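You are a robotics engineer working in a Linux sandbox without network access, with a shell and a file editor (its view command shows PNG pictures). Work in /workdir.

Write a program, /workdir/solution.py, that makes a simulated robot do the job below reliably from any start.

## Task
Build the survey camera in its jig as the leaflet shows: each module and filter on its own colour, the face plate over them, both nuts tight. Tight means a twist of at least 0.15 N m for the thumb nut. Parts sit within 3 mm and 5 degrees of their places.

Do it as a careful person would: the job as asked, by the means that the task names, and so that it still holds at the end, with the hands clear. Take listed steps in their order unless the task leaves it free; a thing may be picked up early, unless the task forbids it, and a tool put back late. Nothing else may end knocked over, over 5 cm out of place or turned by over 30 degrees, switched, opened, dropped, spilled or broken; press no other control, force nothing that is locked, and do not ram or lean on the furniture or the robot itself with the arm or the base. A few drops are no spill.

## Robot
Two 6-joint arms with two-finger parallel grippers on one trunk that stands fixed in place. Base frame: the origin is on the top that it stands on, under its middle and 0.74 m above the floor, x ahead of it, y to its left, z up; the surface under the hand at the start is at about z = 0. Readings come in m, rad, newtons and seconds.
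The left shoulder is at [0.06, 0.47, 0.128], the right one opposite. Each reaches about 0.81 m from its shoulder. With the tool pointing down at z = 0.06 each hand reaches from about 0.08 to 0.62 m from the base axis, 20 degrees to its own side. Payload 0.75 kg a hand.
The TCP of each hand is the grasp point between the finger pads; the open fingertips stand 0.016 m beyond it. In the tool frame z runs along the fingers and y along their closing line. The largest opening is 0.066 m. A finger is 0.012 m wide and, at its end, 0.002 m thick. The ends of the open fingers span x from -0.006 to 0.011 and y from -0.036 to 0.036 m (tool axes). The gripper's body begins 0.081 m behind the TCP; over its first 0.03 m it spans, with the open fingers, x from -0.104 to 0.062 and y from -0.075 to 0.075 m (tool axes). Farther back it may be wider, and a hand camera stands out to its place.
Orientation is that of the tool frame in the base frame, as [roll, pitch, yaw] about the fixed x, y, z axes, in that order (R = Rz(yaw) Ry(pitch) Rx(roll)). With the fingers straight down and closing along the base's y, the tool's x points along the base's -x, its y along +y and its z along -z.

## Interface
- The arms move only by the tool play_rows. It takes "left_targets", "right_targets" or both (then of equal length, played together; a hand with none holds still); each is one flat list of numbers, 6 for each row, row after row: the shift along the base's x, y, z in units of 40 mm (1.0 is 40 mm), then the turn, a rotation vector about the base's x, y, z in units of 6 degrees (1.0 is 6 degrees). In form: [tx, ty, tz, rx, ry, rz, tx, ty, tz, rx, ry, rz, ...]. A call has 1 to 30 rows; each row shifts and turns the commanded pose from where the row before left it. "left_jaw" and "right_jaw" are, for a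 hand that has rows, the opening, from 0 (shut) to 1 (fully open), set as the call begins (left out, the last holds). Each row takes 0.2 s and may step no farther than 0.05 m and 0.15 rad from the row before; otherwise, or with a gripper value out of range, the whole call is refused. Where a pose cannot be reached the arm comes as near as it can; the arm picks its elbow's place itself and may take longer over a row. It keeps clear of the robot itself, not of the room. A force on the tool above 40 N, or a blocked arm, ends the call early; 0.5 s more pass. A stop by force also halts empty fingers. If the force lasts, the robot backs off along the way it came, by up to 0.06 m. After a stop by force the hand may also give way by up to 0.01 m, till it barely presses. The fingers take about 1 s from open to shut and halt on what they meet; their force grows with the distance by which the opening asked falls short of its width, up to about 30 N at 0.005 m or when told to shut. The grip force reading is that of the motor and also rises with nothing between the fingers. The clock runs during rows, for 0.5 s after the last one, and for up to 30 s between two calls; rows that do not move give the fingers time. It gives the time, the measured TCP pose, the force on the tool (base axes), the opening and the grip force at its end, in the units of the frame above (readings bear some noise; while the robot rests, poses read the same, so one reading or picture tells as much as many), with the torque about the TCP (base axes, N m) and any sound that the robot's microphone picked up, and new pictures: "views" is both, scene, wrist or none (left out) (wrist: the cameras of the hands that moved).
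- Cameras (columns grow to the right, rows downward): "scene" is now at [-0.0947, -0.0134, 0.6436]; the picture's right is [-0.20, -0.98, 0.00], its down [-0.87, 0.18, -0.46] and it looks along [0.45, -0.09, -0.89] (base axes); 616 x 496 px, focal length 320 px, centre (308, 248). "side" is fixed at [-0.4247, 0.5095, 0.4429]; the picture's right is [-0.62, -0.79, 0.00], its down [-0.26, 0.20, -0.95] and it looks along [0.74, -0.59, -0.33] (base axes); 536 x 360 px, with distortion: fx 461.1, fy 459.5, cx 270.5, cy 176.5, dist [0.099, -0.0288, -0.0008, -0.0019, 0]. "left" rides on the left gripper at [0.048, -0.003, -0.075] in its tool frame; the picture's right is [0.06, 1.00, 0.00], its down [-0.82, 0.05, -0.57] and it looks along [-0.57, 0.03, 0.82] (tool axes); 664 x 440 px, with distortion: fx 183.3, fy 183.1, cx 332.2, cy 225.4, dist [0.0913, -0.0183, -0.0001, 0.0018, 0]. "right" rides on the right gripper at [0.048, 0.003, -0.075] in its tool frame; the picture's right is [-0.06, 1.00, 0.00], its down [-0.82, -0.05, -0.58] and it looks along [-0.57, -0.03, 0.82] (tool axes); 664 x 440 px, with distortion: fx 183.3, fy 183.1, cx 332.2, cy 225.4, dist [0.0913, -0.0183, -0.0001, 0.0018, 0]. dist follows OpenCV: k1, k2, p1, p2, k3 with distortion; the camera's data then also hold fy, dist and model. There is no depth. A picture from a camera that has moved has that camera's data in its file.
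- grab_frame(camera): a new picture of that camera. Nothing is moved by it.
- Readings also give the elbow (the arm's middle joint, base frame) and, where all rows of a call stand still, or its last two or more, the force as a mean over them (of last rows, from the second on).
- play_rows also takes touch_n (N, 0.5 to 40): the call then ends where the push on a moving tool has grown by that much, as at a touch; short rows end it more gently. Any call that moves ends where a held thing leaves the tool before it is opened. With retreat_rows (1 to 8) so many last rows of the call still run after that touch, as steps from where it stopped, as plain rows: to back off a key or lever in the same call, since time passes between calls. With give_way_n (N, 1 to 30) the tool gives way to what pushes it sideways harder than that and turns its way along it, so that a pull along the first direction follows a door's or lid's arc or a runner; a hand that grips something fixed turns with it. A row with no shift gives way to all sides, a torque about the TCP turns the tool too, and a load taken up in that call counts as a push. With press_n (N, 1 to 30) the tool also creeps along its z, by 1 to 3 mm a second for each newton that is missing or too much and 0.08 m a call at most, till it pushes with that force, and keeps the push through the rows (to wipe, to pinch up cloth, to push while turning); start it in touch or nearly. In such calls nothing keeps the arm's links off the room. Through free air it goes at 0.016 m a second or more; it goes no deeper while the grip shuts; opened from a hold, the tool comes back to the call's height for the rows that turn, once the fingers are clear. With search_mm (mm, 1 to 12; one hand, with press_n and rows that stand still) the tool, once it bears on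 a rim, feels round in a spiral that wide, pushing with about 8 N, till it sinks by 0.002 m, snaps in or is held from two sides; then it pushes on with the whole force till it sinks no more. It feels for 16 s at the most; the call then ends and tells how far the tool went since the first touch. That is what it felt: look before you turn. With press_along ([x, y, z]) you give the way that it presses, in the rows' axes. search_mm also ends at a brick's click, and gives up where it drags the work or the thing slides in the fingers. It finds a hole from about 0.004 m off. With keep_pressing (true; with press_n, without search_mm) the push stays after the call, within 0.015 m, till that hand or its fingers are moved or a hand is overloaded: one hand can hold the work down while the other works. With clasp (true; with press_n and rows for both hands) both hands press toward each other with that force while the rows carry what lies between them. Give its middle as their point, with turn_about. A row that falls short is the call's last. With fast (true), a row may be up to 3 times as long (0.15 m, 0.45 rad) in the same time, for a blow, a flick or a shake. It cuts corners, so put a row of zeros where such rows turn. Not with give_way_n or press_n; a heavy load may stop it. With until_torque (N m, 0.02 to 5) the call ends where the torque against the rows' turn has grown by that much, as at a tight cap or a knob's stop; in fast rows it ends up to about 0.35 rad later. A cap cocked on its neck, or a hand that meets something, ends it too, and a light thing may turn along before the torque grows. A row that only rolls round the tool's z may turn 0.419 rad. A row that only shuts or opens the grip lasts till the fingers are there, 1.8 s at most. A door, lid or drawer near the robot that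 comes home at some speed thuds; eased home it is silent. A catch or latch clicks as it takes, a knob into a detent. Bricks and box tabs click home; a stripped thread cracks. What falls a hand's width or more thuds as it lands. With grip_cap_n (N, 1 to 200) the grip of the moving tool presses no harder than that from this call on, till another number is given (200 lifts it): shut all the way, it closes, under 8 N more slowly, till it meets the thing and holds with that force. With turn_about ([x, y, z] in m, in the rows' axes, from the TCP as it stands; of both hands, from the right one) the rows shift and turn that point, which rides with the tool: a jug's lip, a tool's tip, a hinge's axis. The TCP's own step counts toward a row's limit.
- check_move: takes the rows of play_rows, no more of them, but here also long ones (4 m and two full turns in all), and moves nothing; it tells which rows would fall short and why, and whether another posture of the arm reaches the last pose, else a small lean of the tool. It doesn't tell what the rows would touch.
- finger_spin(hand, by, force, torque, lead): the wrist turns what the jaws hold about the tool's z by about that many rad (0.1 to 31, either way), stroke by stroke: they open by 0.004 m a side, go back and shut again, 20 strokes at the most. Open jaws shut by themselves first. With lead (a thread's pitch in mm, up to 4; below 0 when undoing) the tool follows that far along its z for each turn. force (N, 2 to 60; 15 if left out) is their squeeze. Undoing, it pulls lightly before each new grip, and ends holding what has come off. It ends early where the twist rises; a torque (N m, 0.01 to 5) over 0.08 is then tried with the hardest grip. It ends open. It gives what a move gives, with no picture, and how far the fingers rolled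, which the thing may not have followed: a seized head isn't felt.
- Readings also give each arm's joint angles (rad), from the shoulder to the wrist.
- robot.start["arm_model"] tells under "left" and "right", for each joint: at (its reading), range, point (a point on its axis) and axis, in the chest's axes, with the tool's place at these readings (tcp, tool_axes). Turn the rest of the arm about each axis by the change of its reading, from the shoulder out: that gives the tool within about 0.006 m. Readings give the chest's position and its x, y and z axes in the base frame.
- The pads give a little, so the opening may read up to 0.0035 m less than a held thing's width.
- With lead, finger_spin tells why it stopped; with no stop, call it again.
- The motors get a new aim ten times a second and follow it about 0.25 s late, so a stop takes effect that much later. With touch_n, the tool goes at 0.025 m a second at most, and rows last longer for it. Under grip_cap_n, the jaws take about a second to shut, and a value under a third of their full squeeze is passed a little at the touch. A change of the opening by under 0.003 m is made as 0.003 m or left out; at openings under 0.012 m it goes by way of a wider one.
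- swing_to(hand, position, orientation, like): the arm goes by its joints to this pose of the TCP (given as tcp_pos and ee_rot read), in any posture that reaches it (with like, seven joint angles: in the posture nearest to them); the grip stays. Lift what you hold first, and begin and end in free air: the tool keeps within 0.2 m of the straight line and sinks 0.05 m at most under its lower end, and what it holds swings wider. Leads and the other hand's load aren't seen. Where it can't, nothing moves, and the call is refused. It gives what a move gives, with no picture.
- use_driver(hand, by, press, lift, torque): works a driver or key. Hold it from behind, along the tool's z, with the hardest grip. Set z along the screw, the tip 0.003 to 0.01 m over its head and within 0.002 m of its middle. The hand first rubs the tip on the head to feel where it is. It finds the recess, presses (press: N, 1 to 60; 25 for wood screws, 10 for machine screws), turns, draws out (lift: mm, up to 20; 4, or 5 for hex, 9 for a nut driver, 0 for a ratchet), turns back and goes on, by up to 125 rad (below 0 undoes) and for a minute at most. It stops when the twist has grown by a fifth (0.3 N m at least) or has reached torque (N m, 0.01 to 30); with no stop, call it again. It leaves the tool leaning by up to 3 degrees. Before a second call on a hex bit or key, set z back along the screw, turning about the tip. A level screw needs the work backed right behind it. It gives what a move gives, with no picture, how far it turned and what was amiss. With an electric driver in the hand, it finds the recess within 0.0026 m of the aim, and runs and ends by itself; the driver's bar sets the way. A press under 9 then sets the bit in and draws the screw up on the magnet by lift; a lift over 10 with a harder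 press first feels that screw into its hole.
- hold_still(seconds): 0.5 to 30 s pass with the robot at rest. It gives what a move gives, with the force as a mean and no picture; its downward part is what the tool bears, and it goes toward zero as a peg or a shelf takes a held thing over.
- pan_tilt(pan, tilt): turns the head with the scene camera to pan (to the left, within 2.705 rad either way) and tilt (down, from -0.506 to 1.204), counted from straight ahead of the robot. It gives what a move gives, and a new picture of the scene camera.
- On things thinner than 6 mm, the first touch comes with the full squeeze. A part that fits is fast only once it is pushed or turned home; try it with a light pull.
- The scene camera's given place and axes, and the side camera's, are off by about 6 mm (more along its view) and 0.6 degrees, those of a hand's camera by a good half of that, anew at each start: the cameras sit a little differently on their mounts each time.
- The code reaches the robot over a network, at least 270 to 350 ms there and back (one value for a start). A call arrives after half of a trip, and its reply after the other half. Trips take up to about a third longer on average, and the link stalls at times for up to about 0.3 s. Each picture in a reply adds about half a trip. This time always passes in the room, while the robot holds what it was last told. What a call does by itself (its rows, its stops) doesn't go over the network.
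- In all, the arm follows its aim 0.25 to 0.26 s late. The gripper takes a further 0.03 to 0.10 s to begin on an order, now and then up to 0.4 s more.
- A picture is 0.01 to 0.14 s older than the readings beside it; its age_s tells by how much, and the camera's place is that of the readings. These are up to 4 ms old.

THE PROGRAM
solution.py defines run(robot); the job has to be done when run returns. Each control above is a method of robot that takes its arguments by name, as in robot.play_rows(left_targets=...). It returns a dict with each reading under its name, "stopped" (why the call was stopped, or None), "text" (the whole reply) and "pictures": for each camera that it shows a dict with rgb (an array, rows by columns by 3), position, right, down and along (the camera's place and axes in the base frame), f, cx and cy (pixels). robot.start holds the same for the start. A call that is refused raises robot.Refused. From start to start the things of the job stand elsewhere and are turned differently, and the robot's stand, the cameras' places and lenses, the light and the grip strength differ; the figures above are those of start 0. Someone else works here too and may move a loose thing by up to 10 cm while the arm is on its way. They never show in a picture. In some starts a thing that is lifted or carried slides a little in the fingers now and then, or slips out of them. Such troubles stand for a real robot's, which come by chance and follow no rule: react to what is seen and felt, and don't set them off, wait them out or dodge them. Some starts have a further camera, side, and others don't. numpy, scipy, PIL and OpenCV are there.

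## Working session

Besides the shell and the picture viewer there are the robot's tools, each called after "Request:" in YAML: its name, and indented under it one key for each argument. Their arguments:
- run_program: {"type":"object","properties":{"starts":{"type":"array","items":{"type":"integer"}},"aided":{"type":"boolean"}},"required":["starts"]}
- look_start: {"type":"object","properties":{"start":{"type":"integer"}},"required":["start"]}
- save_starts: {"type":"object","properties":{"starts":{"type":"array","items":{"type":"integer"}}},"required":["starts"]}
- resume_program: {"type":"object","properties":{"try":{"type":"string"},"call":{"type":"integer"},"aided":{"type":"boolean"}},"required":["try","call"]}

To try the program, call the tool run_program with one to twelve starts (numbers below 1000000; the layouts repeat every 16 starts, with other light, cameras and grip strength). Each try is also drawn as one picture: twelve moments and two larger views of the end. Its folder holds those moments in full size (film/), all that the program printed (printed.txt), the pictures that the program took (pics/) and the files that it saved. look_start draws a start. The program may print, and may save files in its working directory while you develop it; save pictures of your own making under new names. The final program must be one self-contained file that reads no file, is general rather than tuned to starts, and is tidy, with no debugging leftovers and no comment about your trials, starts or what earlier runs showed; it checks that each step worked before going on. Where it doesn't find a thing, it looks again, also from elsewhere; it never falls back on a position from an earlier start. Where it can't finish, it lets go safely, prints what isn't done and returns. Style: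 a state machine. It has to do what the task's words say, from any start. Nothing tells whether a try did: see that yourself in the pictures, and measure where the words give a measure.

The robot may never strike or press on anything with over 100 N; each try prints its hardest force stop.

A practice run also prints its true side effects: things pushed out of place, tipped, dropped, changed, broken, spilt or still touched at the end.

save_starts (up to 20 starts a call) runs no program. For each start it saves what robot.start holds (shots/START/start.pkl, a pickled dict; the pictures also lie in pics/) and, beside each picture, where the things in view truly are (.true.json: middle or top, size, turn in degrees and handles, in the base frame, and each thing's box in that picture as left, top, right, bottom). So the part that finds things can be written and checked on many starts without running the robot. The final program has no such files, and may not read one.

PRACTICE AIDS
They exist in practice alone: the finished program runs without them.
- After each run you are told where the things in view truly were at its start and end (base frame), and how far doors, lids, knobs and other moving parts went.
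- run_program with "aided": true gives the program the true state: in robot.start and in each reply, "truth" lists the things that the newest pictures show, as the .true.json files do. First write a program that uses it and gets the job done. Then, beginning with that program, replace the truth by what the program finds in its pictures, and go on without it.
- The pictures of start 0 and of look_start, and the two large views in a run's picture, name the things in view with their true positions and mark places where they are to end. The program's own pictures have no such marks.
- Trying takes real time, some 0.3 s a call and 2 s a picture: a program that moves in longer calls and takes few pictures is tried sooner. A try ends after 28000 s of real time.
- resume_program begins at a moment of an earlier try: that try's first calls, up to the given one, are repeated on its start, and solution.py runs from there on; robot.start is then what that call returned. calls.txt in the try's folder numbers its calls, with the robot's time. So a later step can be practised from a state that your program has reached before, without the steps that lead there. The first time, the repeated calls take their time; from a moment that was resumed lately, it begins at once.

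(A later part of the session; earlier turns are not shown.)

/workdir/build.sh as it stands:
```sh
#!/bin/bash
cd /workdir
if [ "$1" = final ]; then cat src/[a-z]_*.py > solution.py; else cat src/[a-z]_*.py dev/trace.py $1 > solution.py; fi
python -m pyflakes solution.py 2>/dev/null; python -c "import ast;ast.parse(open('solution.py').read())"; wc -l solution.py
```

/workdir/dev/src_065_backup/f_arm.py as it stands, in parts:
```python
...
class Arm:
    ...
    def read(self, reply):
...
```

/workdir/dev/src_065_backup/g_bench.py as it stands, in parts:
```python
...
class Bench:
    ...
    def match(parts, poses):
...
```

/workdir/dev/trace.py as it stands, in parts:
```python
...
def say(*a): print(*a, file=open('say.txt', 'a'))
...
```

```bash
cd /workdir && python - <<'E'
import glob,re
for d in sorted(glob.glob('runs/066*'))+sorted(glob.glob('runs/057*')):
    T=open(d+'/say.txt').read().split('\n')
    idx=[i for i,l in enumerate(T) if re.match(r'^[A-Z_]+ ',l)]
    for a,b in zip(idx,idx[1:]):
        s,n=T[a].split()[0],T[b].split()[0]
        if s=='GRASP' and n=='APPROACH':
            print(d[-12:],T[a][:50]); [print('    ',l[:190]) for l in T[a+1:b]]
E
```

```text
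066_start167 GRASP black face plate right c228 t=500.9 cpu=30 
        look#75 c231 t=506.7 w=34.9 tool [  53.8 -155.6   62.7] truth [([117, -190, 13], -149.0, 0)]
          slide plate:bla 0.02 [-8.  8.  0.  0.]
          fit sight_loose plate:bla 0.04 18 d [-1.5  2.8 -0.2  1.7  1.8 53. ] at [  41.7 -146.4   -0.2] lean 0.1
066_start167 GRASP gold thumb nut right c290 t=667.0 cpu=44 
        look#92 c293 t=672.5 w=40.9 tool [74.8 90.6 60.5] truth [([196, 296, 11], 160.0, 0), ([74, 95, 11], 53.0, 0)]
          slide nut:gol 0.98 [0. 0. 0. 0.]
          fit sight_loose nut:gol 0.90 36 d [-0.5 -0.2  0.2 -6.8  2.4 -0.3] at [75.1 90.1  0.2] lean 0.4
        grip t=676.2 w=40.9 g=0.0 tz=0.02 q5=0.508 lag5=-0  
066_start168 GRASP red lens filter right c158 t=354.4 cpu=21 
        look#51 c161 t=359.9 w=42.2 tool [462.3 -22.9  62.7] truth [([470, -24, 9], 0.0, 0)]
          slide filter:red 0.83 [0. 0. 0. 0.]
          fit sight_loose filter:red 0.99 91 d [ 0.  -0.2  0.2  2.8  0.2 -0. ] at [465.6 -21.3   0.2] lean 0.2
        grip t=363.5 w=42.2 g=0.1 tz=0.08 q5=1.045 lag5=-0  
066_start168 GRASP red lens filter right c166 t=369.1 cpu=22 
        look#53 c169 t=374.8 w=42.2 tool [464.6 -20.   69.4] truth [([470, -24, 9], 0.0, 0)]
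          slide filter:red 0.76 [0. 0. 0. 0.]
          fit sight_loose filter:red 1.00 94 d [ 0.1 -0.2  0.2  4.9  0.6 -0. ] at [465.5 -21.4   0.2] lean 0.3
        grip t=378.5 w=42.2 g=0.1 tz=0.09 q5=1.047 lag5=1  
066_start173 GRASP purple lens filter right c143 t=325.7 cpu=21
        look#48 c146 t=331.2 w=42.0 tool [216.6 -76.6  63.9] truth [([143, -60, 9], -134.0, 0)]
          slide filter:pur -0.01 [  0. -12.   0.   0.]
          fit sight_loose filter:pur 0.00 0 d [0. 0. 0. 0. 0. 0.] at [215.3 -92.7   0. ] lean 0.0
066_start176 GRASP green lens filter right c133 t=301.8 cpu=18 
        look#43 c136 t=306.8 w=41.9 tool [381.8 -11.   62.7] truth [([390, -16, 9], 14.0, 0)]
          slide filter:gre 0.54 [0. 0. 0. 0.]
          fit sight_loose filter:gre 0.81 76 d [ 0.7  0.3 -0.   2.1  5.1 -2.1] at [385.4 -10.7  -0. ] lean 0.3
        grip t=310.3 w=41.9 g=0.0 tz=-0.03 q5=-2.180 lag5=1  
066_start178 GRASP green camera module right c79 t=200.0 cpu=11
        look#26 c82 t=206.9 w=47.0 tool [441.9 -40.9  68.3] truth [([443, -27, 20], 53.0, 0)]
          slide module:gre 0.79 [0. 0. 0. 0.]
          fit sight_loose module:gre 0.92 147 d [-0.3  0.3  0.1  2.6  0.2  6.7] at [441.5 -41.1   0.1] lean 0.2
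        grip t=210.4 w=47.0 g=0.1 tz=0.02 q5=-0.054 lag5=-3  
066_start178 GRASP red lens filter left c222 t=494.1 cpu=27 
        look#71 c225 t=499.6 w=41.7 tool [300.9  93.9  62.6] truth [([342, 175, 9], 130.0, 0)]
          slide filter:red -0.01 [-8.  2.  0.  0.]
          fit sight_loose filter:red 0.00 0 d [0. 0. 0. 0. 0. 0.] at [289.7 100.4   0. ] lean 0.0
057_start141 GRASP purple camera module left c49 t=132.8 cpu=9 
        look#18 c52 t=140.5 w=46.8 tool [146.2 303.3  65.5] truth [([247, 315, 20], 55.0, 0)]
          slide module:pur 0.01 [  0. -12.   0.   0.]
          fit sight_loose module:pur 0.00 0 d [0. 0. 0. 0. 0. 0.] at [143.9 292.6   0. ] lean 0.0
057_start143 GRASP blue lens filter right c202 t=448.3 cpu=27 
        look#66 c205 t=453.9 w=42.0 tool [  82.  -150.    65.5] truth [([64, -195, 9], 11.0, 0)]
          slide filter:blu -0.01 [ 8. -6.  0.  0.]
          fit sight_loose filter:blu 0.00 0 d [ 0.  0.  0. -0. -0. -0.] at [  89.  -154.7    0. ] lean 0.0
057_start144 GRASP green lens filter right c117 t=282.5 cpu=17 
        look#39 c120 t=287.9 w=42.0 tool [387.2 -13.   60.2] truth [([390, -16, 9], 14.0, 0)]
          slide filter:gre 0.49 [0. 0. 0. 0.]
          fit sight_loose filter:gre 0.85 79 d [ 0.5 -0.3 -0.4 -5.  12.5 -0.6] at [390.9 -14.1  -0.4] lean 0.8
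        grip t=291.6 w=42.0 g=0.1 tz=-0.01 q5=-2.128 lag5=-1  
057_start145 GRASP green lens filter left c153 t=348.5 cpu=19 
        look#50 c156 t=354.2 w=42.0 tool [345.5  -5.   62.1] truth [([342, -6, 9], 97.0, 0)]
          slide filter:gre 0.55 [0. 0. 0. 0.]
          fit sight_loose filter:gre 0.96 88 d [  0.2  -0.    0.  -12.8   0.6   0.8] at [347.3  -2.3   0. ] lean 0.7
        grip t=357.8 w=42.0 g=0.1 tz=0.03 q5=-1.070 lag5=-8  
057_start145 GRASP blue lens filter left c216 t=472.9 cpu=27 
        look#69 c219 t=478.5 w=41.5 tool [183.8 -59.   66.9] truth [([127, -44, 9], -139.0, 0)]
          slide filter:blu -0.00 [-2.  6.  0.  0.]
          fit sight_loose filter:blu 0.00 0 d [0. 0. 0. 0. 0. 0.] at [184.9 -49.9   0. ] lean 0.0
057_start146 GRASP green camera module right c84 t=207.8 cpu=12
        look#27 c87 t=214.7 w=47.0 tool [445.5 -27.1  68.2] truth [([443, -28, 20], 53.0, 0)]
          slide module:gre 0.75 [0. 0. 0. 0.]
          fit sight_loose module:gre 0.88 142 d [-0.1  0.  -0.6  1.6 -2.9 -0.5] at [446.5 -26.8  -0.6] lean 0.2
        grip t=218.3 w=47.0 g=0.1 tz=-0.03 q5=-0.051 lag5=2  
057_start147 GRASP gold thumb nut right c312 t=676.7 cpu=44 
        look#99 c315 t=682.0 w=40.9 tool [90.9 75.8 61.9] truth [([389, 296, 11], 85.0, 0), ([77, 77, 11], -109.0, 0)]
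          slide nut:gol 0.98 [0. 0. 0. 0.]
          fit sight_loose nut:gol 1.00 40 d [-0.7  0.1  0.4 -1.6 13.5 -0.3] at [90.  75.8  0.4] lean 0.8
        grip t=685.6 w=40.9 g=0.1 tz=0.02 q5=0.940 lag5=4  
```

```bash
cd /workdir && python - <<'E'
import glob,re
for d in sorted(glob.glob('runs/066*')):
    T=open(d+'/say.txt').read().split('\n')
    idx=[i for i,l in enumerate(T) if re.match(r'^[A-Z_]+ ',l)]
    for a,b in zip(idx,idx[1:]):
        s,n=T[a].split()[0],T[b].split()[0]
        if s=='SEAT' and n in('BACK_OFF','PUT_DOWN'):
            print(d[-12:],T[a][:50],'->',n); [print('    ',l[:170]) for l in T[a+1:b] if 'offset' in l or 'look#' in l or (n=='PUT_DOWN' and 'held' in l)]
E
```

```text
066_start167 SEAT green camera module left c104 t=243.7 cpu=14  -> BACK_OFF
        look#34 c106 t=246.9 w=28.8 tool [266.2  -9.2  63.4] truth [([263, -6, 59], 90.0, 0)]
        look#35 c110 t=254.1 w=28.8 tool [265.9  -9.1  56.5] truth [([263, -6, 52], 90.0, 0)]
          offset [-0.4  0.1 16.1] lean 0.4 held [ 2.8  0.1 24. ]
        look#36 c112 t=258.2 w=28.8 tool [266.2 -11.5  52.9] truth [([263, -8, 48], 90.0, 1)]
          offset [-3.1 -0.4 12.4] lean 0.4 held [ 2.8  0.1 24.1]
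066_start168 SEAT green lens filter left c133 t=300.6 cpu=18  -> BACK_OFF
        look#42 c135 t=303.5 w=20.7 tool [307.4  -5.8 103.6] truth [([311, -4, 91], 137.0, 1)]
        look#43 c139 t=310.9 w=20.7 tool [307.3  -6.4  81.6] truth [([312, -5, 69], 137.0, 0)]
          offset [-0.7  0.6 16.3] lean 0.8 held [ 3.8 -0.1 22.7]
        look#44 c141 t=315.0 w=20.7 tool [309.7  -6.6  75.6] truth [([314, -5, 63], 137.0, 1)]
          offset [-1.  -1.9 10.5] lean 0.6 held [ 3.6 -0.3 22.7]
066_start169 SEAT red lens filter right c153 t=339.7 cpu=21  -> BACK_OFF
        look#50 c155 t=342.5 w=20.9 tool [267.8  39.8  98. ] truth [([262, 44, 88], -61.0, 0)]
        look#51 c159 t=349.8 w=20.9 tool [267.5  40.2  80.5] truth [([262, 45, 70], -61.0, 1)]
          offset [ 1.4  2.7 16.3] lean 3.2 held [ 0.6 -0.1 22.1]
        look#52 c163 t=357.0 w=20.9 tool [269.7  39.6  77.5] truth [([265, 44, 68], -61.0, 3)]
          offset [ 0.4 -0.4 13.6] lean 0.9 held [ 0.9  0.2 22. ]
        look#53 c165 t=360.7 w=20.9 tool [272.   39.8  75.8] truth [([267, 45, 66], -61.0, 2)]
          offset [ 0.9 -2.9 11.9] lean 0.5 held [ 1.2  0.1 21.7]
066_start175 SEAT blue lens filter right c234 t=496.4 cpu=26  -> BACK_OFF
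        look#71 c236 t=499.3 w=20.7 tool [322.6  46.3  98.2] truth [([312, 45, 85], 38.0, 1)]
        look#72 c240 t=506.8 w=20.7 tool [324.2  46.4  80.6] truth [([314, 45, 67], 38.0, 1)]
          offset [ 0.1 -0.  16.6] lean 0.1 held [ 5.6 -0.  20.9]
        look#73 c242 t=511.0 w=20.7 tool [324.8  46.6  74.3] truth [([314, 45, 61], 38.0, 1)]
          offset [1.1 0.1 9.6] lean 0.3 held [ 5.2 -0.1 21.5]
066_start176 SEAT purple camera module left c41 t=111.0 cpu=7  -> BACK_OFF
        look#13 c43 t=114.0 w=28.8 tool [ 257.7 -100.    57.5] truth [([263, -104, 48], -180.0, 2)]
        look#14 c47 t=120.9 w=28.8 tool [ 259.2 -100.1   61.2] truth [([264, -104, 51], -180.0, 0)]
          offset [-1.6 -0.7 15.8] lean 0.1 held [ 7.4  0.1 27.6]
        look#15 c51 t=127.6 w=28.8 tool [ 257.5 -101.3   63.3] truth [([263, -106, 54], -180.0, 0)]
          offset [-0.1  0.9 18.2] lean 0.3 held [ 7.5  0.2 27.6]
        look#16 c53 t=131.8 w=28.8 tool [ 258.1 -103.6   58. ] truth [([264, -108, 48], -180.0, 1)]
          offset [-1.   3.5 12.8] lean 1.4 held [ 7.4  0.1 27.6]
066_start176 SEAT blue lens filter right c178 t=394.3 cpu=22  -> BACK_OFF
        look#56 c180 t=397.0 w=20.7 tool [314.2 -49.7  93.2] truth [([313, -55, 82], 18.0, 1)]
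        look#57 c182 t=400.2 w=20.7 tool [314.2 -50.1  78.2] truth [([313, -55, 67], 18.0, 1)]
          offset [ 0.3 -0.3 15.8] lean 0.7 held [-2.1  0.  21.2]
        look#58 c184 t=404.2 w=20.7 tool [314.5 -49.1  73.7] truth [([313, -54, 63], 18.0, 0)]
          offset [-0.2  0.6 11.3] lean 0.2 held [-2.  -0.  21.2]
066_start176 SEAT purple lens filter right c209 t=453.2 cpu=26  -> PUT_DOWN
        look#67 c211 t=456.0 w=20.2 tool [ 260.4 -100.5  103.8] truth [([264, -102, 84], 16.0, 1)]
          fit sight_held filter:pur 0.25 15 d [-0.8  1.7  2.8 50.7 41.5  1.2] at [257.8 -95.6  83.5] lean 3.9
          fit sight_held filter:pur 0.89 49 d [  0.8  -0.8  -8.3  -4.5 -16.4  -0. ] at [259.5 -98.1  72.4] lean 1.1
          fit sight_held filter:pur 0.89 49 d [  0.2  -0.1   0.7  -4.5 -16.4  -0. ] at [259.5 -98.1  72.4] lean 1.1
066_start177 SEAT purple camera module left c86 t=213.2 cpu=11  -> BACK_OFF
        look#27 c88 t=216.5 w=28.8 tool [263.1  95.3  66.5] truth [([263, 95, 62], 90.0, 0)]
        look#28 c90 t=220.0 w=28.8 tool [263.6  95.3  56.1] truth [([264, 95, 52], 90.0, 0)]
          offset [-0.8 -0.1 16.2] lean 0.4 held [ 4.1  0.3 23.5]
        look#29 c92 t=223.9 w=28.8 tool [264.3  93.9  51.7] truth [([264, 93, 47], 90.0, 0)]
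          offset [-1.3  1.3 11.6] lean 1.1 held [ 3.7  0.3 23.7]
066_start178 SEAT green camera module left c97 t=243.2 cpu=13  -> BACK_OFF
        look#30 c99 t=246.4 w=28.7 tool [ 309.8 -115.8   66.9] truth [([312, -105, 61], 1.0, 0)]
        look#31 c103 t=253.5 w=28.7 tool [ 310.2 -115.9   56.2] truth [([313, -105, 50], 0.0, 1)]
          offset [-0.4  0.1 14.9] lean 0.3 held [ 9.1 -0.1 23. ]
        look#32 c105 t=257.5 w=28.7 tool [ 311.2 -116.6   53.3] truth [([314, -106, 47], 0.0, 1)]
          offset [ 0.7  1.2 12.1] lean 0.8 held [ 9.1  0.1 23.1]
        look#33 c107 t=261.2 w=28.7 tool [ 310.6 -115.8   52. ] truth [([313, -105, 46], 0.0, 0)]
          offset [-0.7  0.4 11. ] lean 0.2 held [ 9.4 -0.1 23. ]
066_start178 SEAT red lens filter left c247 t=558.0 cpu=32  -> BACK_OFF
        look#79 c249 t=561.1 w=20.5 tool [258.  -63.9  96.9] truth [([263, -55, 87], 99.0, 0)]
        look#80 c253 t=568.5 w=20.5 tool [256.7 -65.3  79.2] truth [([262, -57, 69], 99.0, 1)]
          offset [ 0.6 -1.2 18. ] lean 0.3 held [ 4.1  0.1 19. ]
        look#81 c257 t=575.6 w=20.5 tool [256.5 -64.9  77.8] truth [([262, -56, 68], 99.0, 1)]
          offset [ 0.3 -0.8 16.4] lean 0.1 held [ 4.2  0.1 18.9]
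        look#82 c259 t=579.8 w=20.5 tool [256.5 -64.5  71.3] truth [([262, -56, 61], 99.0, 1)]
          offset [-0.  -0.5 10. ] lean 0.3 held [ 4.2  0.1 19. ]
```

```bash
cd /workdir && ./build.sh final && diff dev/solution_058_final.py solution.py; awk 'length>150' solution.py | wc -l
```

```text
1995 solution.py
13a14
> from contextlib import suppress
1019c1020
<     def follow(self, path, jaw=None, learn=True):
---
>     def follow(self, path, jaw=None, learn=True, **options):
1030c1031
<         self.play(aims + [last] * 3 + [path[-1] + self.friction.lag(0)], jaw)
---
>         self.play(aims + [last] * 3 + [path[-1] + self.friction.lag(0)], jaw, **options)
1037c1038
<     def line(self, target, jaw=None, gently=False):
---
>     def line(self, target, jaw=None, gently=False, **options):
1047c1048,1054
<         self.follow(path, jaw, learn=not gently)
---
>         self.follow(path, jaw, learn=not gently, **options)
> 
>     def touch_down(self):
>         """Lowers the tool till it, or what it holds, meets something."""
>         with suppress(Halted):
>             self.line(self.tool.moved(-Z * 10 * MM), gently=True)      # takes up the friction, which reads as a force
>             self.line(Pose(self.tool.p * (1, 1, 0) + Z * 10 * MM, self.tool.R), gently=True, touch_n=22)
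1183a1191,1194
>     def off_studs(self, point):
>         """How far a point lies from the head of a nut that stands on either stud."""
>         return min(np.linalg.norm(self.housing @ (0, side * STUD, STUD_TOP + NUT.waist) - point) for side in (-1, 1))
> 
1357a1369
> PULL = 7 * MM                        # and one this far above a nut's place pulls on it lightly
1366c1378
< MOST_VISITS = 12                     # of one state for one part
---
> MOST_VISITS = {"regrip": 24, "screw": 24, "recover": 4}      # of one state for one part; 12 for the others
1406c1418
<             if self.visits[state] > MOST_VISITS * (2 if state in (self.regrip, self.screw) else 1):
---
>             if self.visits[state] > MOST_VISITS.get(state.__name__, 12):
1448a1461,1469
>     def let_go(self):
>         """Sets the part down: on bare table, or else on whatever is under it."""
>         try:
>             self.put_down()
>         except self.mishaps:
>             self.arm.touch_down()
>             self.arm.grip(self.part.kind.opening)
>             self.held = None
> 
1465a1487,1490
>         if kind is NUT and self.bench.off_studs(pose @ (Z * kind.waist)) < 22 * MM and not self.comes_off():
>             arm.grip(opening)
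>             self.held = None
>             return False
1468a1494,1508
>     def comes_off(self):
>         """Tries a nut at a stud with a light pull. Unless the work is seen to stay behind, the hand goes back."""
>         arm, bench, plate = self.arm, self.bench, self.bench.built(PLATE)[0]
>         self.sight_load()
>         low, lying = arm.tool, bench.housing @ plate.place
>         arm.line(low.moved(Z * PULL), gently=True)
>         view, nut, lifted = arm.look(), arm.tool @ self.held, arm.tool @ low.inv @ lying
>         others = [*bench.work(plate), (self.part.shape, nut), arm.fingers]
>         fits = [fit(view, plate.shape, pose, [2 * MM] * 3 + [0.015] * 3, others, reaches=CLOSE) for pose in (lying, lifted)]
>         found = max(fits, key=lambda found: found.count)
>         if trusted(found, 60) and (found.pose.inv @ nut.p - lifted.inv @ nut.p)[2] > 0.3 * PULL:
>             return True
>         arm.line(low.moved(-Z * PRESS / 2), gently=True)
>         return False
> 
1743c1783,1788
<             pose = hunt.pose(centre) if strength > 0.2 else None
---
>             if strength <= 0.2:
>                 pose = None
>             elif part.kind is NUT and bench.off_studs(centre) < 9 * MM and self.visits[self.examine] % 3:
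>                 pose = bench.housing @ bench.seat(part, centre)
>             else:
>                 pose = hunt.pose(centre)
1852a1898
>         self.turned = arm.stroke
1854c1900
<         height, self.turned = arm.tool.p[2], arm.stroke
---
>         height = arm.tool.p[2]
1857c1903
<         if height - arm.tool.p[2] > 0.4 * LEAD * self.turned:
---
>         if height - arm.tool.p[2] > max(0.6 * LEAD * self.turned, 0.4 * MM) or not self.comes_off():
1859d1904
<         arm.roll(self.turned + 0.12, 0.3)
1861d1905
<         arm.line(arm.tool.moved(Z * 12 * MM))
1943c1987
<                 self.put_down()
---
>                 self.let_go()
0
```

Request:
run_program:
  starts: [179,180,181,182,183,184,185,186,187,188,189,190]
  aided: false

```text
start 179: the program ran to its end; ended at 1086 s after 504 calls; force stops 0; side effects: none; picture: runs/067_start179/film.png
truly, at the start (base frame, m): blue camera module middle [0.321, 0.125, 0.02], turned 97.0 degrees; blue lens filter middle [0.177, -0.217, 0.009], turned -143.0 degrees; green camera module middle [0.148, 0.2, 0.02], turned 159.0 degrees; green lens filter middle [0.292, -0.401, 0.009], turned 71.0 degrees; red camera module middle [0.177, 0.303, 0.02], turned -96.0 degrees; red lens filter middle [0.056, -0.242, 0.009], turned -126.0 degrees; purple camera module middle [0.441, 0.027, 0.02], turned -62.0 degrees; purple lens filter middle [0.15, 0.052, 0.009], turned -58.0 degrees; face plate middle [0.417, -0.094, 0.013], turned -96.0 degrees; thumb nut middle [0.389, 0.296, 0.011], turned 85.0 degrees; thumb nut middle [0.121, 0.106, 0.011], turned 131.0 degrees; camera housing middle [0.288, -0.08, 0.032], turned -90.0 degrees; leaflet middle [0.66, -0.125, 0.133], turned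 -95.0 degrees
truly, at the end (base frame, m): blue camera module middle [0.313, -0.055, 0.036], turned 90.0 degrees; blue lens filter middle [0.314, -0.055, 0.052], turned 159.0 degrees; green camera module middle [0.313, -0.105, 0.036], turned -90.0 degrees; green lens filter middle [0.313, -0.105, 0.052], turned -79.0 degrees; red camera module middle [0.263, -0.054, 0.036], turned 179.0 degrees; red lens filter middle [0.263, -0.054, 0.052], turned -6.0 degrees; purple camera module middle [0.263, -0.104, 0.036], turned -91.0 degrees; purple lens filter middle [0.263, -0.104, 0.052], turned 45.0 degrees; face plate middle [0.288, -0.08, 0.058], turned -91.0 degrees; thumb nut middle [0.289, -0.012, 0.06], turned -178.0 degrees; thumb nut middle [0.287, -0.148, 0.06], turned -103.0 degrees; torch middle [0.663, 0.44, 0.022], turned -94.0 degrees; camera housing middle [0.288, -0.08, 0.032], turned -91.0 degrees; tablet computer middle [0.663, -0.6, 0.004], turned -86.0 degrees
The survey camera is built and both nuts are tight.

start 180: the program ran to its end; ended at 947 s after 403 calls; force stops 0; side effects: none; picture: runs/067_start180/film.png
truly, at the start (base frame, m): blue camera module middle [0.136, 0.086, 0.02], turned -6.0 degrees; blue lens filter middle [0.402, -0.002, 0.009], turned 34.0 degrees; green camera module middle [0.237, 0.265, 0.02], turned -104.0 degrees; green lens filter middle [0.458, -0.156, 0.009], turned 167.0 degrees; red camera module middle [0.321, 0.255, 0.02], turned 106.0 degrees; red lens filter middle [0.441, 0.071, 0.009], turned -166.0 degrees; purple camera module middle [0.233, 0.421, 0.02], turned -101.0 degrees; purple lens filter middle [0.311, -0.143, 0.009], turned 89.0 degrees; face plate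 middle [0.253, -0.362, 0.013], turned 11.0 degrees; thumb nut middle [0.285, 0.202, 0.011], turned 61.0 degrees; thumb nut middle [0.158, 0.188, 0.011], turned 167.0 degrees; tablet computer middle [0.663, -0.5, 0.004], turned -86.0 degrees
truly, at the end (base frame, m): blue camera module middle [0.313, 0.044, 0.036], turned 89.0 degrees; blue lens filter middle [0.313, 0.044, 0.052], turned 126.0 degrees; green camera module middle [0.312, -0.005, 0.036], turned -91.0 degrees; green lens filter middle [0.312, -0.005, 0.052], turned -16.0 degrees; red camera module middle [0.263, 0.045, 0.036], turned -1.0 degrees; red lens filter middle [0.263, 0.045, 0.052], turned 164.0 degrees; purple camera module middle [0.262, -0.005, 0.036], turned 180.0 degrees; purple lens filter middle [0.262, -0.005, 0.052], turned -150.0 degrees; face plate middle [0.288, 0.02, 0.059], turned -91.0 degrees; thumb nut middle [0.285, 0.202, 0.011], turned 61.0 degrees; thumb nut middle [0.287, -0.048, 0.06], turned 2.0 degrees; tablet computer middle [0.663, -0.5, 0.004], turned -86.0 degrees
Stopped: 'recover' was tried too often. Not done: gold thumb nut
The left hand could not get clear: no free way for the hand

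start 181: the program ran to its end; ended at 986 s after 417 calls; force stops 0; side effects: none; picture: runs/067_start181/film.png
truly, at the start (base frame, m): blue camera module middle [0.363, 0.36, 0.02], turned 113.0 degrees; blue lens filter middle [0.413, 0.098, 0.009], turned 66.0 degrees; green camera module middle [0.16, 0.114, 0.02], turned 74.0 degrees; green lens filter middle [0.406, -0.001, 0.009], turned -77.0 degrees; red camera module middle [0.482, 0.187, 0.02], turned 77.0 degrees; red lens filter middle [0.483, -0.063, 0.009], turned 88.0 degrees; purple camera module middle [0.232, 0.367, 0.02], turned 84.0 degrees; purple lens filter middle [0.241, -0.143, 0.009], turned 166.0 degrees; face plate middle [0.198, -0.272, 0.013], turned 163.0 degrees; thumb nut middle [0.385, 0.204, 0.011], turned -79.0 degrees; thumb nut middle [0.274, 0.229, 0.011], turned 57.0 degrees; camera housing middle [0.288, 0.02, 0.032], turned -90.0 degrees; leaflet middle [0.659, -0.03, 0.133], turned -89.0 degrees
truly, at the end (base frame, m): blue camera module middle [0.313, 0.044, 0.036], turned 90.0 degrees; blue lens filter middle [0.313, 0.044, 0.052], turned 156.0 degrees; green camera module middle [0.313, -0.006, 0.036], turned 179.0 degrees; green lens filter middle [0.313, -0.005, 0.052], turned -77.0 degrees; red camera module middle [0.264, 0.046, 0.036], turned 179.0 degrees; red lens filter middle [0.264, 0.046, 0.052], turned -153.0 degrees; purple camera module middle [0.263, -0.004, 0.036], turned -1.0 degrees; purple lens filter middle [0.263, -0.004, 0.052], turned -105.0 degrees; face plate middle [0.288, 0.02, 0.058], turned 89.0 degrees; thumb nut middle [0.287, -0.048, 0.06], turned 2.0 degrees; thumb nut middle [0.289, 0.088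, 0.06], turned -164.0 degrees; torch middle [0.663, 0.54, 0.022], turned -94.0 degrees; tablet computer middle [0.663, -0.5, 0.004], turned -86.0 degrees
The survey camera is built and both nuts are tight.

start 182: the program ran to its end; ended at 1069 s after 483 calls; force stops 0; side effects: none; picture: runs/067_start182/film.png
truly, at the start (base frame, m): blue camera module middle [0.486, 0.225, 0.02], turned 162.0 degrees; blue lens filter middle [0.368, -0.097, 0.009], turned -158.0 degrees; green camera module middle [0.355, 0.137, 0.02], turned 52.0 degrees; green lens filter middle [0.305, -0.22, 0.009], turned -17.0 degrees; red camera module middle [0.38, 0.303, 0.02], turned -179.0 degrees; red lens filter middle [0.417, 0.053, 0.009], turned -30.0 degrees; purple camera module middle [0.145, 0.163, 0.02], turned -171.0 degrees; purple lens filter middle [0.255, -0.121, 0.009], turned -148.0 degrees; face plate middle [0.175, -0.318, 0.013], turned -37.0 degrees; thumb nut middle [0.278, 0.199, 0.011], turned 100.0 degrees; thumb nut middle [0.193, 0.371, 0.011], turned 164.0 degrees; camera housing middle [0.288, 0.02, 0.032], turned -90.0 degrees; leaflet middle [0.637, -0.119, 0.133], turned -99.0 degrees
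truly, at the end (base frame, m): blue camera module middle [0.313, 0.045, 0.036], turned -89.0 degrees; blue lens filter middle [0.313, 0.045, 0.052], turned 160.0 degrees; green camera module middle [0.312, -0.005, 0.036], turned 90.0 degrees; green lens filter middle [0.312, -0.005, 0.052], turned -78.0 degrees; red camera module middle [0.263, 0.046, 0.036], turned -91.0 degrees; red lens filter middle [0.262, 0.046, 0.052], turned -151.0 degrees; purple camera module middle [0.262, -0.005, 0.036], turned 89.0 degrees; purple lens filter middle [0.262, -0.005, 0.052], turned -179.0 degrees; face plate middle [0.288, 0.02, 0.058], turned -91.0 degrees; thumb nut middle [0.287, -0.048, 0.06], turned -55.0 degrees; thumb nut middle [0.288, 0.088, 0.06], turned -89.0 degrees; torch middle [0.663, 0.54, 0.022], turned -94.0 degrees; tablet computer middle [0.663, -0.5, 0.004], turned -86.0 degrees
The survey camera is built and both nuts are tight.

start 183: the program ran to its end; ended at 944 s after 400 calls; force stops 0; side effects: none; picture: runs/067_start183/film.png
truly, at the start (base frame, m): blue camera module middle [0.382, 0.364, 0.02], turned 126.0 degrees; blue lens filter middle [0.286, -0.304, 0.009], turned 17.0 degrees; green camera module middle [0.38, 0.058, 0.02], turned 2.0 degrees; green lens filter middle [0.263, -0.102, 0.009], turned 28.0 degrees; red camera module middle [0.418, 0.199, 0.02], turned -20.0 degrees; red lens filter middle [0.352, 0.16, 0.009], turned 158.0 degrees; purple camera module middle [0.276, 0.168, 0.02], turned -119.0 degrees; purple lens filter middle [0.322, -0.204, 0.009], turned 146.0 degrees; face plate middle [0.045, -0.153, 0.013], turned -152.0 degrees; thumb nut middle [0.196, 0.296, 0.011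], turned 160.0 degrees; thumb nut middle [0.095, 0.248, 0.011], turned -97.0 degrees; camera housing middle [0.238, 0.02, 0.032], turned -90.0 degrees; leaflet middle [0.573, -0.04, 0.133], turned -84.0 degrees
truly, at the end (base frame, m): blue camera module middle [0.263, 0.045, 0.036], turned -1.0 degrees; blue lens filter middle [0.263, 0.045, 0.052], turned 46.0 degrees; green camera module middle [0.262, -0.005, 0.036], turned 89.0 degrees; green lens filter middle [0.262, -0.005, 0.052], turned -92.0 degrees; red camera module middle [0.214, 0.046, 0.036], turned -1.0 degrees; red lens filter middle [0.214, 0.046, 0.052], turned 8.0 degrees; purple camera module middle [0.213, -0.004, 0.036], turned 179.0 degrees; purple lens filter middle [0.213, -0.004, 0.052], turned 146.0 degrees; face plate middle [0.238, 0.02, 0.058], turned -91.0 degrees; thumb nut middle [0.239, 0.088, 0.06], turned -67.0 degrees; thumb nut middle [0.237, -0.048, 0.06], turned 66.0 degrees; torch middle [0.613, 0.54, 0.022], turned -94.0 degrees; tablet computer middle [0.613, -0.5, 0.004], turned -86.0 degrees
The survey camera is built and both nuts are tight.

start 184: the program ran to its end; ended at 1059 s after 484 calls; force stops 0; side effects: none; picture: runs/067_start184/film.png
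truly, at the start (base frame, m): blue camera module middle [0.296, 0.213, 0.02], turned -125.0 degrees; blue lens filter middle [0.357, -0.131, 0.009], turned 92.0 degrees; green camera module middle [0.309, 0.298, 0.02], turned -106.0 degrees; green lens filter middle [0.397, 0.025, 0.009], turned 44.0 degrees; red camera module middle [0.185, 0.047, 0.02], turned 90.0 degrees; red lens filter middle [0.47, -0.024, 0.009], turned 0.0 degrees; purple camera module middle [0.083, 0.255, 0.02], turned 140.0 degrees; purple lens filter middle [0.149, -0.222, 0.009], turned 126.0 degrees; face plate middle [0.346, -0.387, 0.013], turned -24.0 degrees; thumb nut middle [0.285, 0.142, 0.011], turned -81.0 degrees; thumb nut middle [0.208, 0.226, 0.011], turned -16.0 degrees; camera housing middle [0.288, 0.02, 0.032], turned -90.0 degrees; leaflet middle [0.613, -0.061, 0.133], turned -95.0 degrees; torch middle [0.663, 0.54, 0.022], turned -94.0 degrees
truly, at the end (base frame, m): blue camera module middle [0.313, 0.046, 0.036], turned -90.0 degrees; blue lens filter middle [0.314, 0.046, 0.052], turned 11.0 degrees; green camera module middle [0.313, -0.004, 0.036], turned 180.0 degrees; green lens filter middle [0.313, -0.005, 0.052], turned 135.0 degrees; red camera module middle [0.263, 0.046, 0.036], turned -90.0 degrees; red lens filter middle [0.264, 0.046, 0.052], turned 135.0 degrees; purple camera module middle [0.263, -0.004, 0.036], turned 90.0 degrees; purple lens filter middle [0.263, -0.004, 0.052], turned 156.0 degrees; face plate middle [0.288, 0.021, 0.058], turned 90.0 degrees; thumb nut middle [0.287, -0.048, 0.06], turned 26.0 degrees; thumb nut middle [0.288, 0.088, 0.06], turned 122.0 degrees; torch middle [0.663, 0.54, 0.022], turned -94.0 degrees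; tablet computer middle [0.663, -0.5, 0.004], turned -86.0 degrees
The survey camera is built and both nuts are tight.

start 185: the program ran to its end; ended at 1045 s after 468 calls; force stops 0; side effects: none; picture: runs/067_start185/film.png
truly, at the start (base frame, m): blue camera module middle [0.4, 0.108, 0.02], turned 99.0 degrees; blue lens filter middle [0.164, 0.084, 0.009], turned 86.0 degrees; green camera module middle [0.334, 0.272, 0.02], turned -77.0 degrees; green lens filter middle [0.264, -0.184, 0.009], turned 44.0 degrees; red camera module middle [0.319, 0.181, 0.02], turned -162.0 degrees; red lens filter middle [0.213, -0.101, 0.009], turned -151.0 degrees; purple camera module middle [0.415, 0.302, 0.02], turned 29.0 degrees; purple lens filter middle [0.273, -0.106, 0.009], turned 5.0 degrees; face plate middle [0.276, -0.393, 0.013], turned 170.0 degrees; thumb nut middle [0.196, 0.167, 0.011], turned -120.0 degrees; thumb nut middle [0.396, 0.179, 0.011], turned 171.0 degrees; camera housing middle [0.288, 0.02, 0.032], turned -90.0 degrees; leaflet middle [0.635, -0.096, 0.133], turned -103.0 degrees
truly, at the end (base frame, m): blue camera module middle [0.313, 0.045, 0.036], turned -90.0 degrees; blue lens filter middle [0.313, 0.045, 0.052], turned 145.0 degrees; green camera module middle [0.313, -0.005, 0.036], turned -91.0 degrees; green lens filter middle [0.313, -0.005, 0.052], turned -108.0 degrees; red camera module middle [0.263, 0.046, 0.036], turned 89.0 degrees; red lens filter middle [0.264, 0.046, 0.052], turned -91.0 degrees; purple camera module middle [0.263, -0.004, 0.036], turned -90.0 degrees; purple lens filter middle [0.263, -0.004, 0.052], turned 5.0 degrees; face plate middle [0.289,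 0.021, 0.058], turned -91.0 degrees; thumb nut middle [0.287, -0.048, 0.06], turned 14.0 degrees; thumb nut middle [0.289, 0.088, 0.06], turned -86.0 degrees; torch middle [0.663, 0.54, 0.022], turned -94.0 degrees; tablet computer middle [0.663, -0.5, 0.004], turned -86.0 degrees
The survey camera is built and both nuts are tight.

start 186: the program ran to its end; ended at 972 s after 438 calls; force stops 0; side effects: none; picture: runs/067_start186/film.png
truly, at the start (base frame, m): blue camera module middle [0.3, 0.259, 0.02], turned -95.0 degrees; blue lens filter middle [0.186, 0.109, 0.009], turned -63.0 degrees; green camera module middle [0.45, 0.226, 0.02], turned -87.0 degrees; green lens filter middle [0.321, -0.048, 0.009], turned -144.0 degrees; red camera module middle [0.435, 0.122, 0.02], turned -4.0 degrees; red lens filter middle [0.1, -0.052, 0.009], turned 82.0 degrees; purple camera module middle [0.424, 0.454, 0.02], turned -165.0 degrees; purple lens filter middle [0.074, -0.182, 0.009], turned -10.0 degrees; face plate middle [0.392, -0.272, 0.013], turned -116.0 degrees; thumb nut middle [0.026, 0.314, 0.011], turned 121.0 degrees; thumb nut middle [0.236, 0.265, 0.011], turned -95.0 degrees; tablet computer middle [0.663, -0.45, 0.004], turned -86.0 degrees; torch middle [0.663, 0.59, 0.022], turned -94.0 degrees; power bank middle [0.663, -0.77, 0.008], turned -94.0 degrees
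truly, at the end (base frame, m): blue camera module middle [0.313, 0.095, 0.036], turned -90.0 degrees; blue lens filter middle [0.313, 0.096, 0.052], turned 146.0 degrees; green camera module middle [0.313, 0.045, 0.036], turned -90.0 degrees; green lens filter middle [0.313, 0.045, 0.052], turned -104.0 degrees; red camera module middle [0.263, 0.096, 0.036], turned -91.0 degrees; red lens filter middle [0.262, 0.096, 0.052], turned 161.0 degrees; purple camera module middle [0.263, 0.046, 0.036], turned 0.0 degrees; purple lens filter middle [0.263, 0.046, 0.052], turned 107.0 degrees; face plate middle [0.288, 0.071, 0.058], turned -90.0 degrees; thumb nut middle [0.288, 0.138, 0.06], turned -59.0 degrees; thumb nut middle [0.287, 0.002, 0.06], turned 37.0 degrees; torch middle [0.663, 0.59, 0.022], turned -94.0 degrees; tablet computer middle [0.663, -0.45, 0.004], turned -86.0 degrees
The survey camera is built and both nuts are tight.

start 187: the program ran to its end; ended at 969 s after 440 calls; force stops 0; side effects: none; picture: runs/067_start187/film.png
truly, at the start (base frame, m): blue camera module middle [0.225, 0.234, 0.02], turned 21.0 degrees; blue lens filter middle [0.329, 0.022, 0.009], turned -63.0 degrees; green camera module middle [0.352, 0.365, 0.02], turned -71.0 degrees; green lens filter middle [0.106, -0.139, 0.009], turned 101.0 degrees; red camera module middle [0.317, 0.135, 0.02], turned -67.0 degrees; red lens filter middle [0.125, 0.009, 0.009], turned -58.0 degrees; purple camera module middle [0.173, 0.23, 0.02], turned 93.0 degrees; purple lens filter middle [0.375, -0.146, 0.009], turned -82.0 degrees; face plate middle [0.226, -0.197, 0.013], turned 91.0 degrees; thumb nut middle [0.354, 0.264, 0.011], turned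 97.0 degrees; thumb nut middle [0.044, 0.256, 0.011], turned -12.0 degrees; tablet computer middle [0.613, -0.5, 0.004], turned -86.0 degrees; torch middle [0.613, 0.54, 0.022], turned -94.0 degrees
truly, at the end (base frame, m): blue camera module middle [0.263, 0.044, 0.036], turned -1.0 degrees; blue lens filter middle [0.264, 0.044, 0.052], turned 146.0 degrees; green camera module middle [0.262, -0.005, 0.036], turned 180.0 degrees; green lens filter middle [0.262, -0.005, 0.052], turned 11.0 degrees; red camera module middle [0.213, 0.046, 0.036], turned -90.0 degrees; red lens filter middle [0.213, 0.046, 0.052], turned 16.0 degrees; purple camera module middle [0.212, -0.004, 0.036], turned -1.0 degrees; purple lens filter middle [0.213, -0.004, 0.052], turned -81.0 degrees; face plate middle [0.238, 0.021, 0.058], turned 89.0 degrees; thumb nut middle [0.239, 0.088, 0.06], turned -9.0 degrees; thumb nut middle [0.237, -0.048, 0.06], turned -80.0 degrees; torch middle [0.613, 0.54, 0.022], turned -94.0 degrees; tablet computer middle [0.613, -0.5, 0.004], turned -86.0 degrees
The survey camera is built and both nuts are tight.

start 188: the program ran to its end; ended at 1031 s after 481 calls; force stops 0; side effects: none; picture: runs/067_start188/film.png
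truly, at the start (base frame, m): blue camera module middle [0.126, 0.145, 0.02], turned 153.0 degrees; blue lens filter middle [0.375, -0.151, 0.009], turned -45.0 degrees; green camera module middle [0.196, 0.208, 0.02], turned 45.0 degrees; green lens filter middle [0.214, -0.19, 0.009], turned -114.0 degrees; red camera module middle [0.272, 0.34, 0.02], turned 47.0 degrees; red lens filter middle [0.301, 0.168, 0.009], turned 36.0 degrees; purple camera module middle [0.026, 0.214, 0.02], turned -50.0 degrees; purple lens filter middle [0.316, -0.109, 0.009], turned 9.0 degrees; face plate middle [0.315, -0.357, 0.013], turned -120.0 degrees; thumb nut middle [0.348, 0.446, 0.011], turned 167.0 degrees; thumb nut middle [0.408, 0.368, 0.011], turned 86.0 degrees; tablet computer middle [0.663, -0.5, 0.004], turned -86.0 degrees
truly, at the end (base frame, m): blue camera module middle [0.314, 0.044, 0.036], turned 179.0 degrees; blue lens filter middle [0.314, 0.044, 0.052], turned 44.0 degrees; green camera module middle [0.312, -0.005, 0.036], turned 90.0 degrees; green lens filter middle [0.312, -0.006, 0.052], turned 36.0 degrees; red camera module middle [0.263, 0.045, 0.036], turned 179.0 degrees; red lens filter middle [0.264, 0.045, 0.052], turned 94.0 degrees; purple camera module middle [0.262, -0.004, 0.036], turned -1.0 degrees; purple lens filter middle [0.262, -0.004, 0.052], turned 128.0 degrees; face plate middle [0.288, 0.02, 0.058], turned -91.0 degrees; thumb nut middle [0.289, 0.088, 0.06], turned -119.0 degrees; thumb nut middle [0.287, -0.048, 0.06], turned 131.0 degrees; tablet computer middle [0.663, -0.5, 0.004], turned -86.0 degrees; torch middle [0.663, 0.54, 0.022], turned -94.0 degrees
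The survey camera is built and both nuts are tight.

start 189: the program ran to its end; ended at 1061 s after 472 calls; force stops 0; side effects: none; picture: runs/067_start189/film.png
truly, at the start (base frame, m): blue camera module middle [0.293, 0.197, 0.02], turned 65.0 degrees; blue lens filter middle [0.169, 0.035, 0.009], turned -119.0 degrees; green camera module middle [0.389, 0.065, 0.02], turned -144.0 degrees; green lens filter middle [0.261, -0.222, 0.009], turned -10.0 degrees; red camera module middle [0.288, 0.311, 0.02], turned 29.0 degrees; red lens filter middle [0.267, -0.136, 0.009], turned -144.0 degrees; purple camera module middle [0.149, 0.299, 0.02], turned 50.0 degrees; purple lens filter middle [0.197, -0.09, 0.009], turned -132.0 degrees; face plate middle [0.377, -0.376, 0.013], turned 48.0 degrees; thumb nut middle [0.181, 0.103, 0.011], turned 70.0 degrees; thumb nut middle [0.139, 0.15, 0.011], turned 149.0 degrees; camera housing middle [0.288, 0.02, 0.032], turned -90.0 degrees; leaflet middle [0.577, 0.069, 0.133], turned -94.0 degrees
truly, at the end (base frame, m): blue camera module middle [0.313, 0.044, 0.036], turned 179.0 degrees; blue lens filter middle [0.313, 0.044, 0.052], turned -2.0 degrees; green camera module middle [0.313, -0.006, 0.036], turned -91.0 degrees; green lens filter middle [0.313, -0.005, 0.052], turned 136.0 degrees; red camera module middle [0.263, 0.045, 0.036], turned 179.0 degrees; red lens filter middle [0.264, 0.045, 0.052], turned 34.0 degrees; purple camera module middle [0.262, -0.005, 0.036], turned -1.0 degrees; purple lens filter middle [0.262, -0.005, 0.052], turned -14.0 degrees; face plate middle [0.288, 0.02, 0.058], turned 89.0 degrees; thumb nut middle [0.287, -0.048, 0.06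], turned 178.0 degrees; thumb nut middle [0.289, 0.088, 0.06], turned -42.0 degrees; tablet computer middle [0.663, -0.5, 0.004], turned -86.0 degrees; torch middle [0.663, 0.54, 0.022], turned -94.0 degrees
The survey camera is built and both nuts are tight.

start 190: the program ran to its end; ended at 1055 s after 476 calls; force stops 0; side effects: none; picture: runs/067_start190/film.png
truly, at the start (base frame, m): blue camera module middle [0.35, 0.368, 0.02], turned -69.0 degrees; blue lens filter middle [0.37, -0.329, 0.009], turned -42.0 degrees; green camera module middle [0.395, -0.036, 0.02], turned 77.0 degrees; green lens filter middle [0.345, -0.186, 0.009], turned 19.0 degrees; red camera module middle [0.3, 0.251, 0.02], turned -172.0 degrees; red lens filter middle [0.375, 0.169, 0.009], turned -94.0 degrees; purple camera module middle [0.302, 0.191, 0.02], turned -115.0 degrees; purple lens filter middle [0.183, -0.039, 0.009], turned -124.0 degrees; face plate middle [0.185, -0.242, 0.013], turned 114.0 degrees; thumb nut middle [0.109, 0.178, 0.011], turned 35.0 degrees; thumb nut middle [0.209, 0.415, 0.011], turned 27.0 degrees; camera housing middle [0.288, 0.07, 0.032], turned -90.0 degrees; leaflet middle [0.563, 0.067, 0.133], turned -83.0 degrees
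truly, at the end (base frame, m): blue camera module middle [0.313, 0.095, 0.036], turned -90.0 degrees; blue lens filter middle [0.313, 0.096, 0.052], turned -101.0 degrees; green camera module middle [0.313, 0.045, 0.036], turned 89.0 degrees; green lens filter middle [0.313, 0.045, 0.052], turned 20.0 degrees; red camera module middle [0.264, 0.096, 0.036], turned 180.0 degrees; red lens filter middle [0.264, 0.095, 0.052], turned -123.0 degrees; purple camera module middle [0.263, 0.046, 0.036], turned 90.0 degrees; purple lens filter middle [0.263, 0.046, 0.052], turned 148.0 degrees; face plate middle [0.288, 0.07, 0.058], turned 89.0 degrees; thumb nut middle [0.287, 0.002, 0.06], turned -159.0 degrees; thumb nut middle [0.289, 0.138, 0.06], turned 137.0 degrees; torch middle [0.663, 0.59, 0.022], turned -94.0 degrees; tablet computer middle [0.663, -0.45, 0.004], turned -86.0 degrees; camera housing middle [0.288, 0.07, 0.032], turned -91.0 degrees
The survey camera is built and both nuts are tight.
```

```bash
cd /workdir && cat runs/067_start180/printed.txt | tail -20 && tail -40 runs/067_start180/calls.txt && ls runs/067_start180/pics | tail -20 && wc -l src/*
```

```text
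Stopped: 'recover' was tried too often. Not done: gold thumb nut
The left hand could not get clear: no free way for the hand
364 832.0 s play_rows
365 835.0 s play_rows
366 836.1 s play_rows
367 838.7 s play_rows
368 845.8 s play_rows
369 848.5 s play_rows
370 853.5 s play_rows
371 854.5 s play_rows
372 859.7 s play_rows
373 861.0 s pan_tilt
374 871.0 s play_rows
375 873.2 s play_rows
376 874.2 s play_rows
377 882.0 s play_rows
378 884.7 s play_rows
379 885.8 s play_rows
380 893.9 s play_rows
381 898.2 s play_rows
382 899.2 s play_rows
383 907.0 s play_rows
384 909.9 s play_rows
385 910.9 s play_rows
386 918.9 s play_rows
387 922.8 s play_rows
388 923.8 s play_rows
389 926.3 s play_rows
390 928.2 s play_rows
391 929.3 s swing_to
392 930.7 s play_rows
393 932.6 s play_rows
394 933.6 s swing_to
395 935.0 s play_rows
396 937.0 s play_rows
397 938.1 s swing_to
398 939.6 s play_rows
399 941.5 s play_rows
400 942.5 s swing_to
401 943.9 s play_rows
402 945.8 s play_rows
403 946.9 s swing_to
395_right.json
395_right.png
404_right.json
404_right.png
419_right.json
419_right.png
425_left.json
425_left.png
427_scene.json
427_scene.png
430_left.json
430_left.png
433_left.json
433_left.png
436_left.json
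436_left.png
440_left.json
440_left.png
443_left.json
443_left.png
    88 src/a_geometry.py
    95 src/b_shapes.py
   108 src/c_parts.py
   216 src/d_vision.py
   225 src/e_survey.py
   336 src/f_arm.py
   295 src/g_bench.py
   632 src/h_job.py
  1995 total
```

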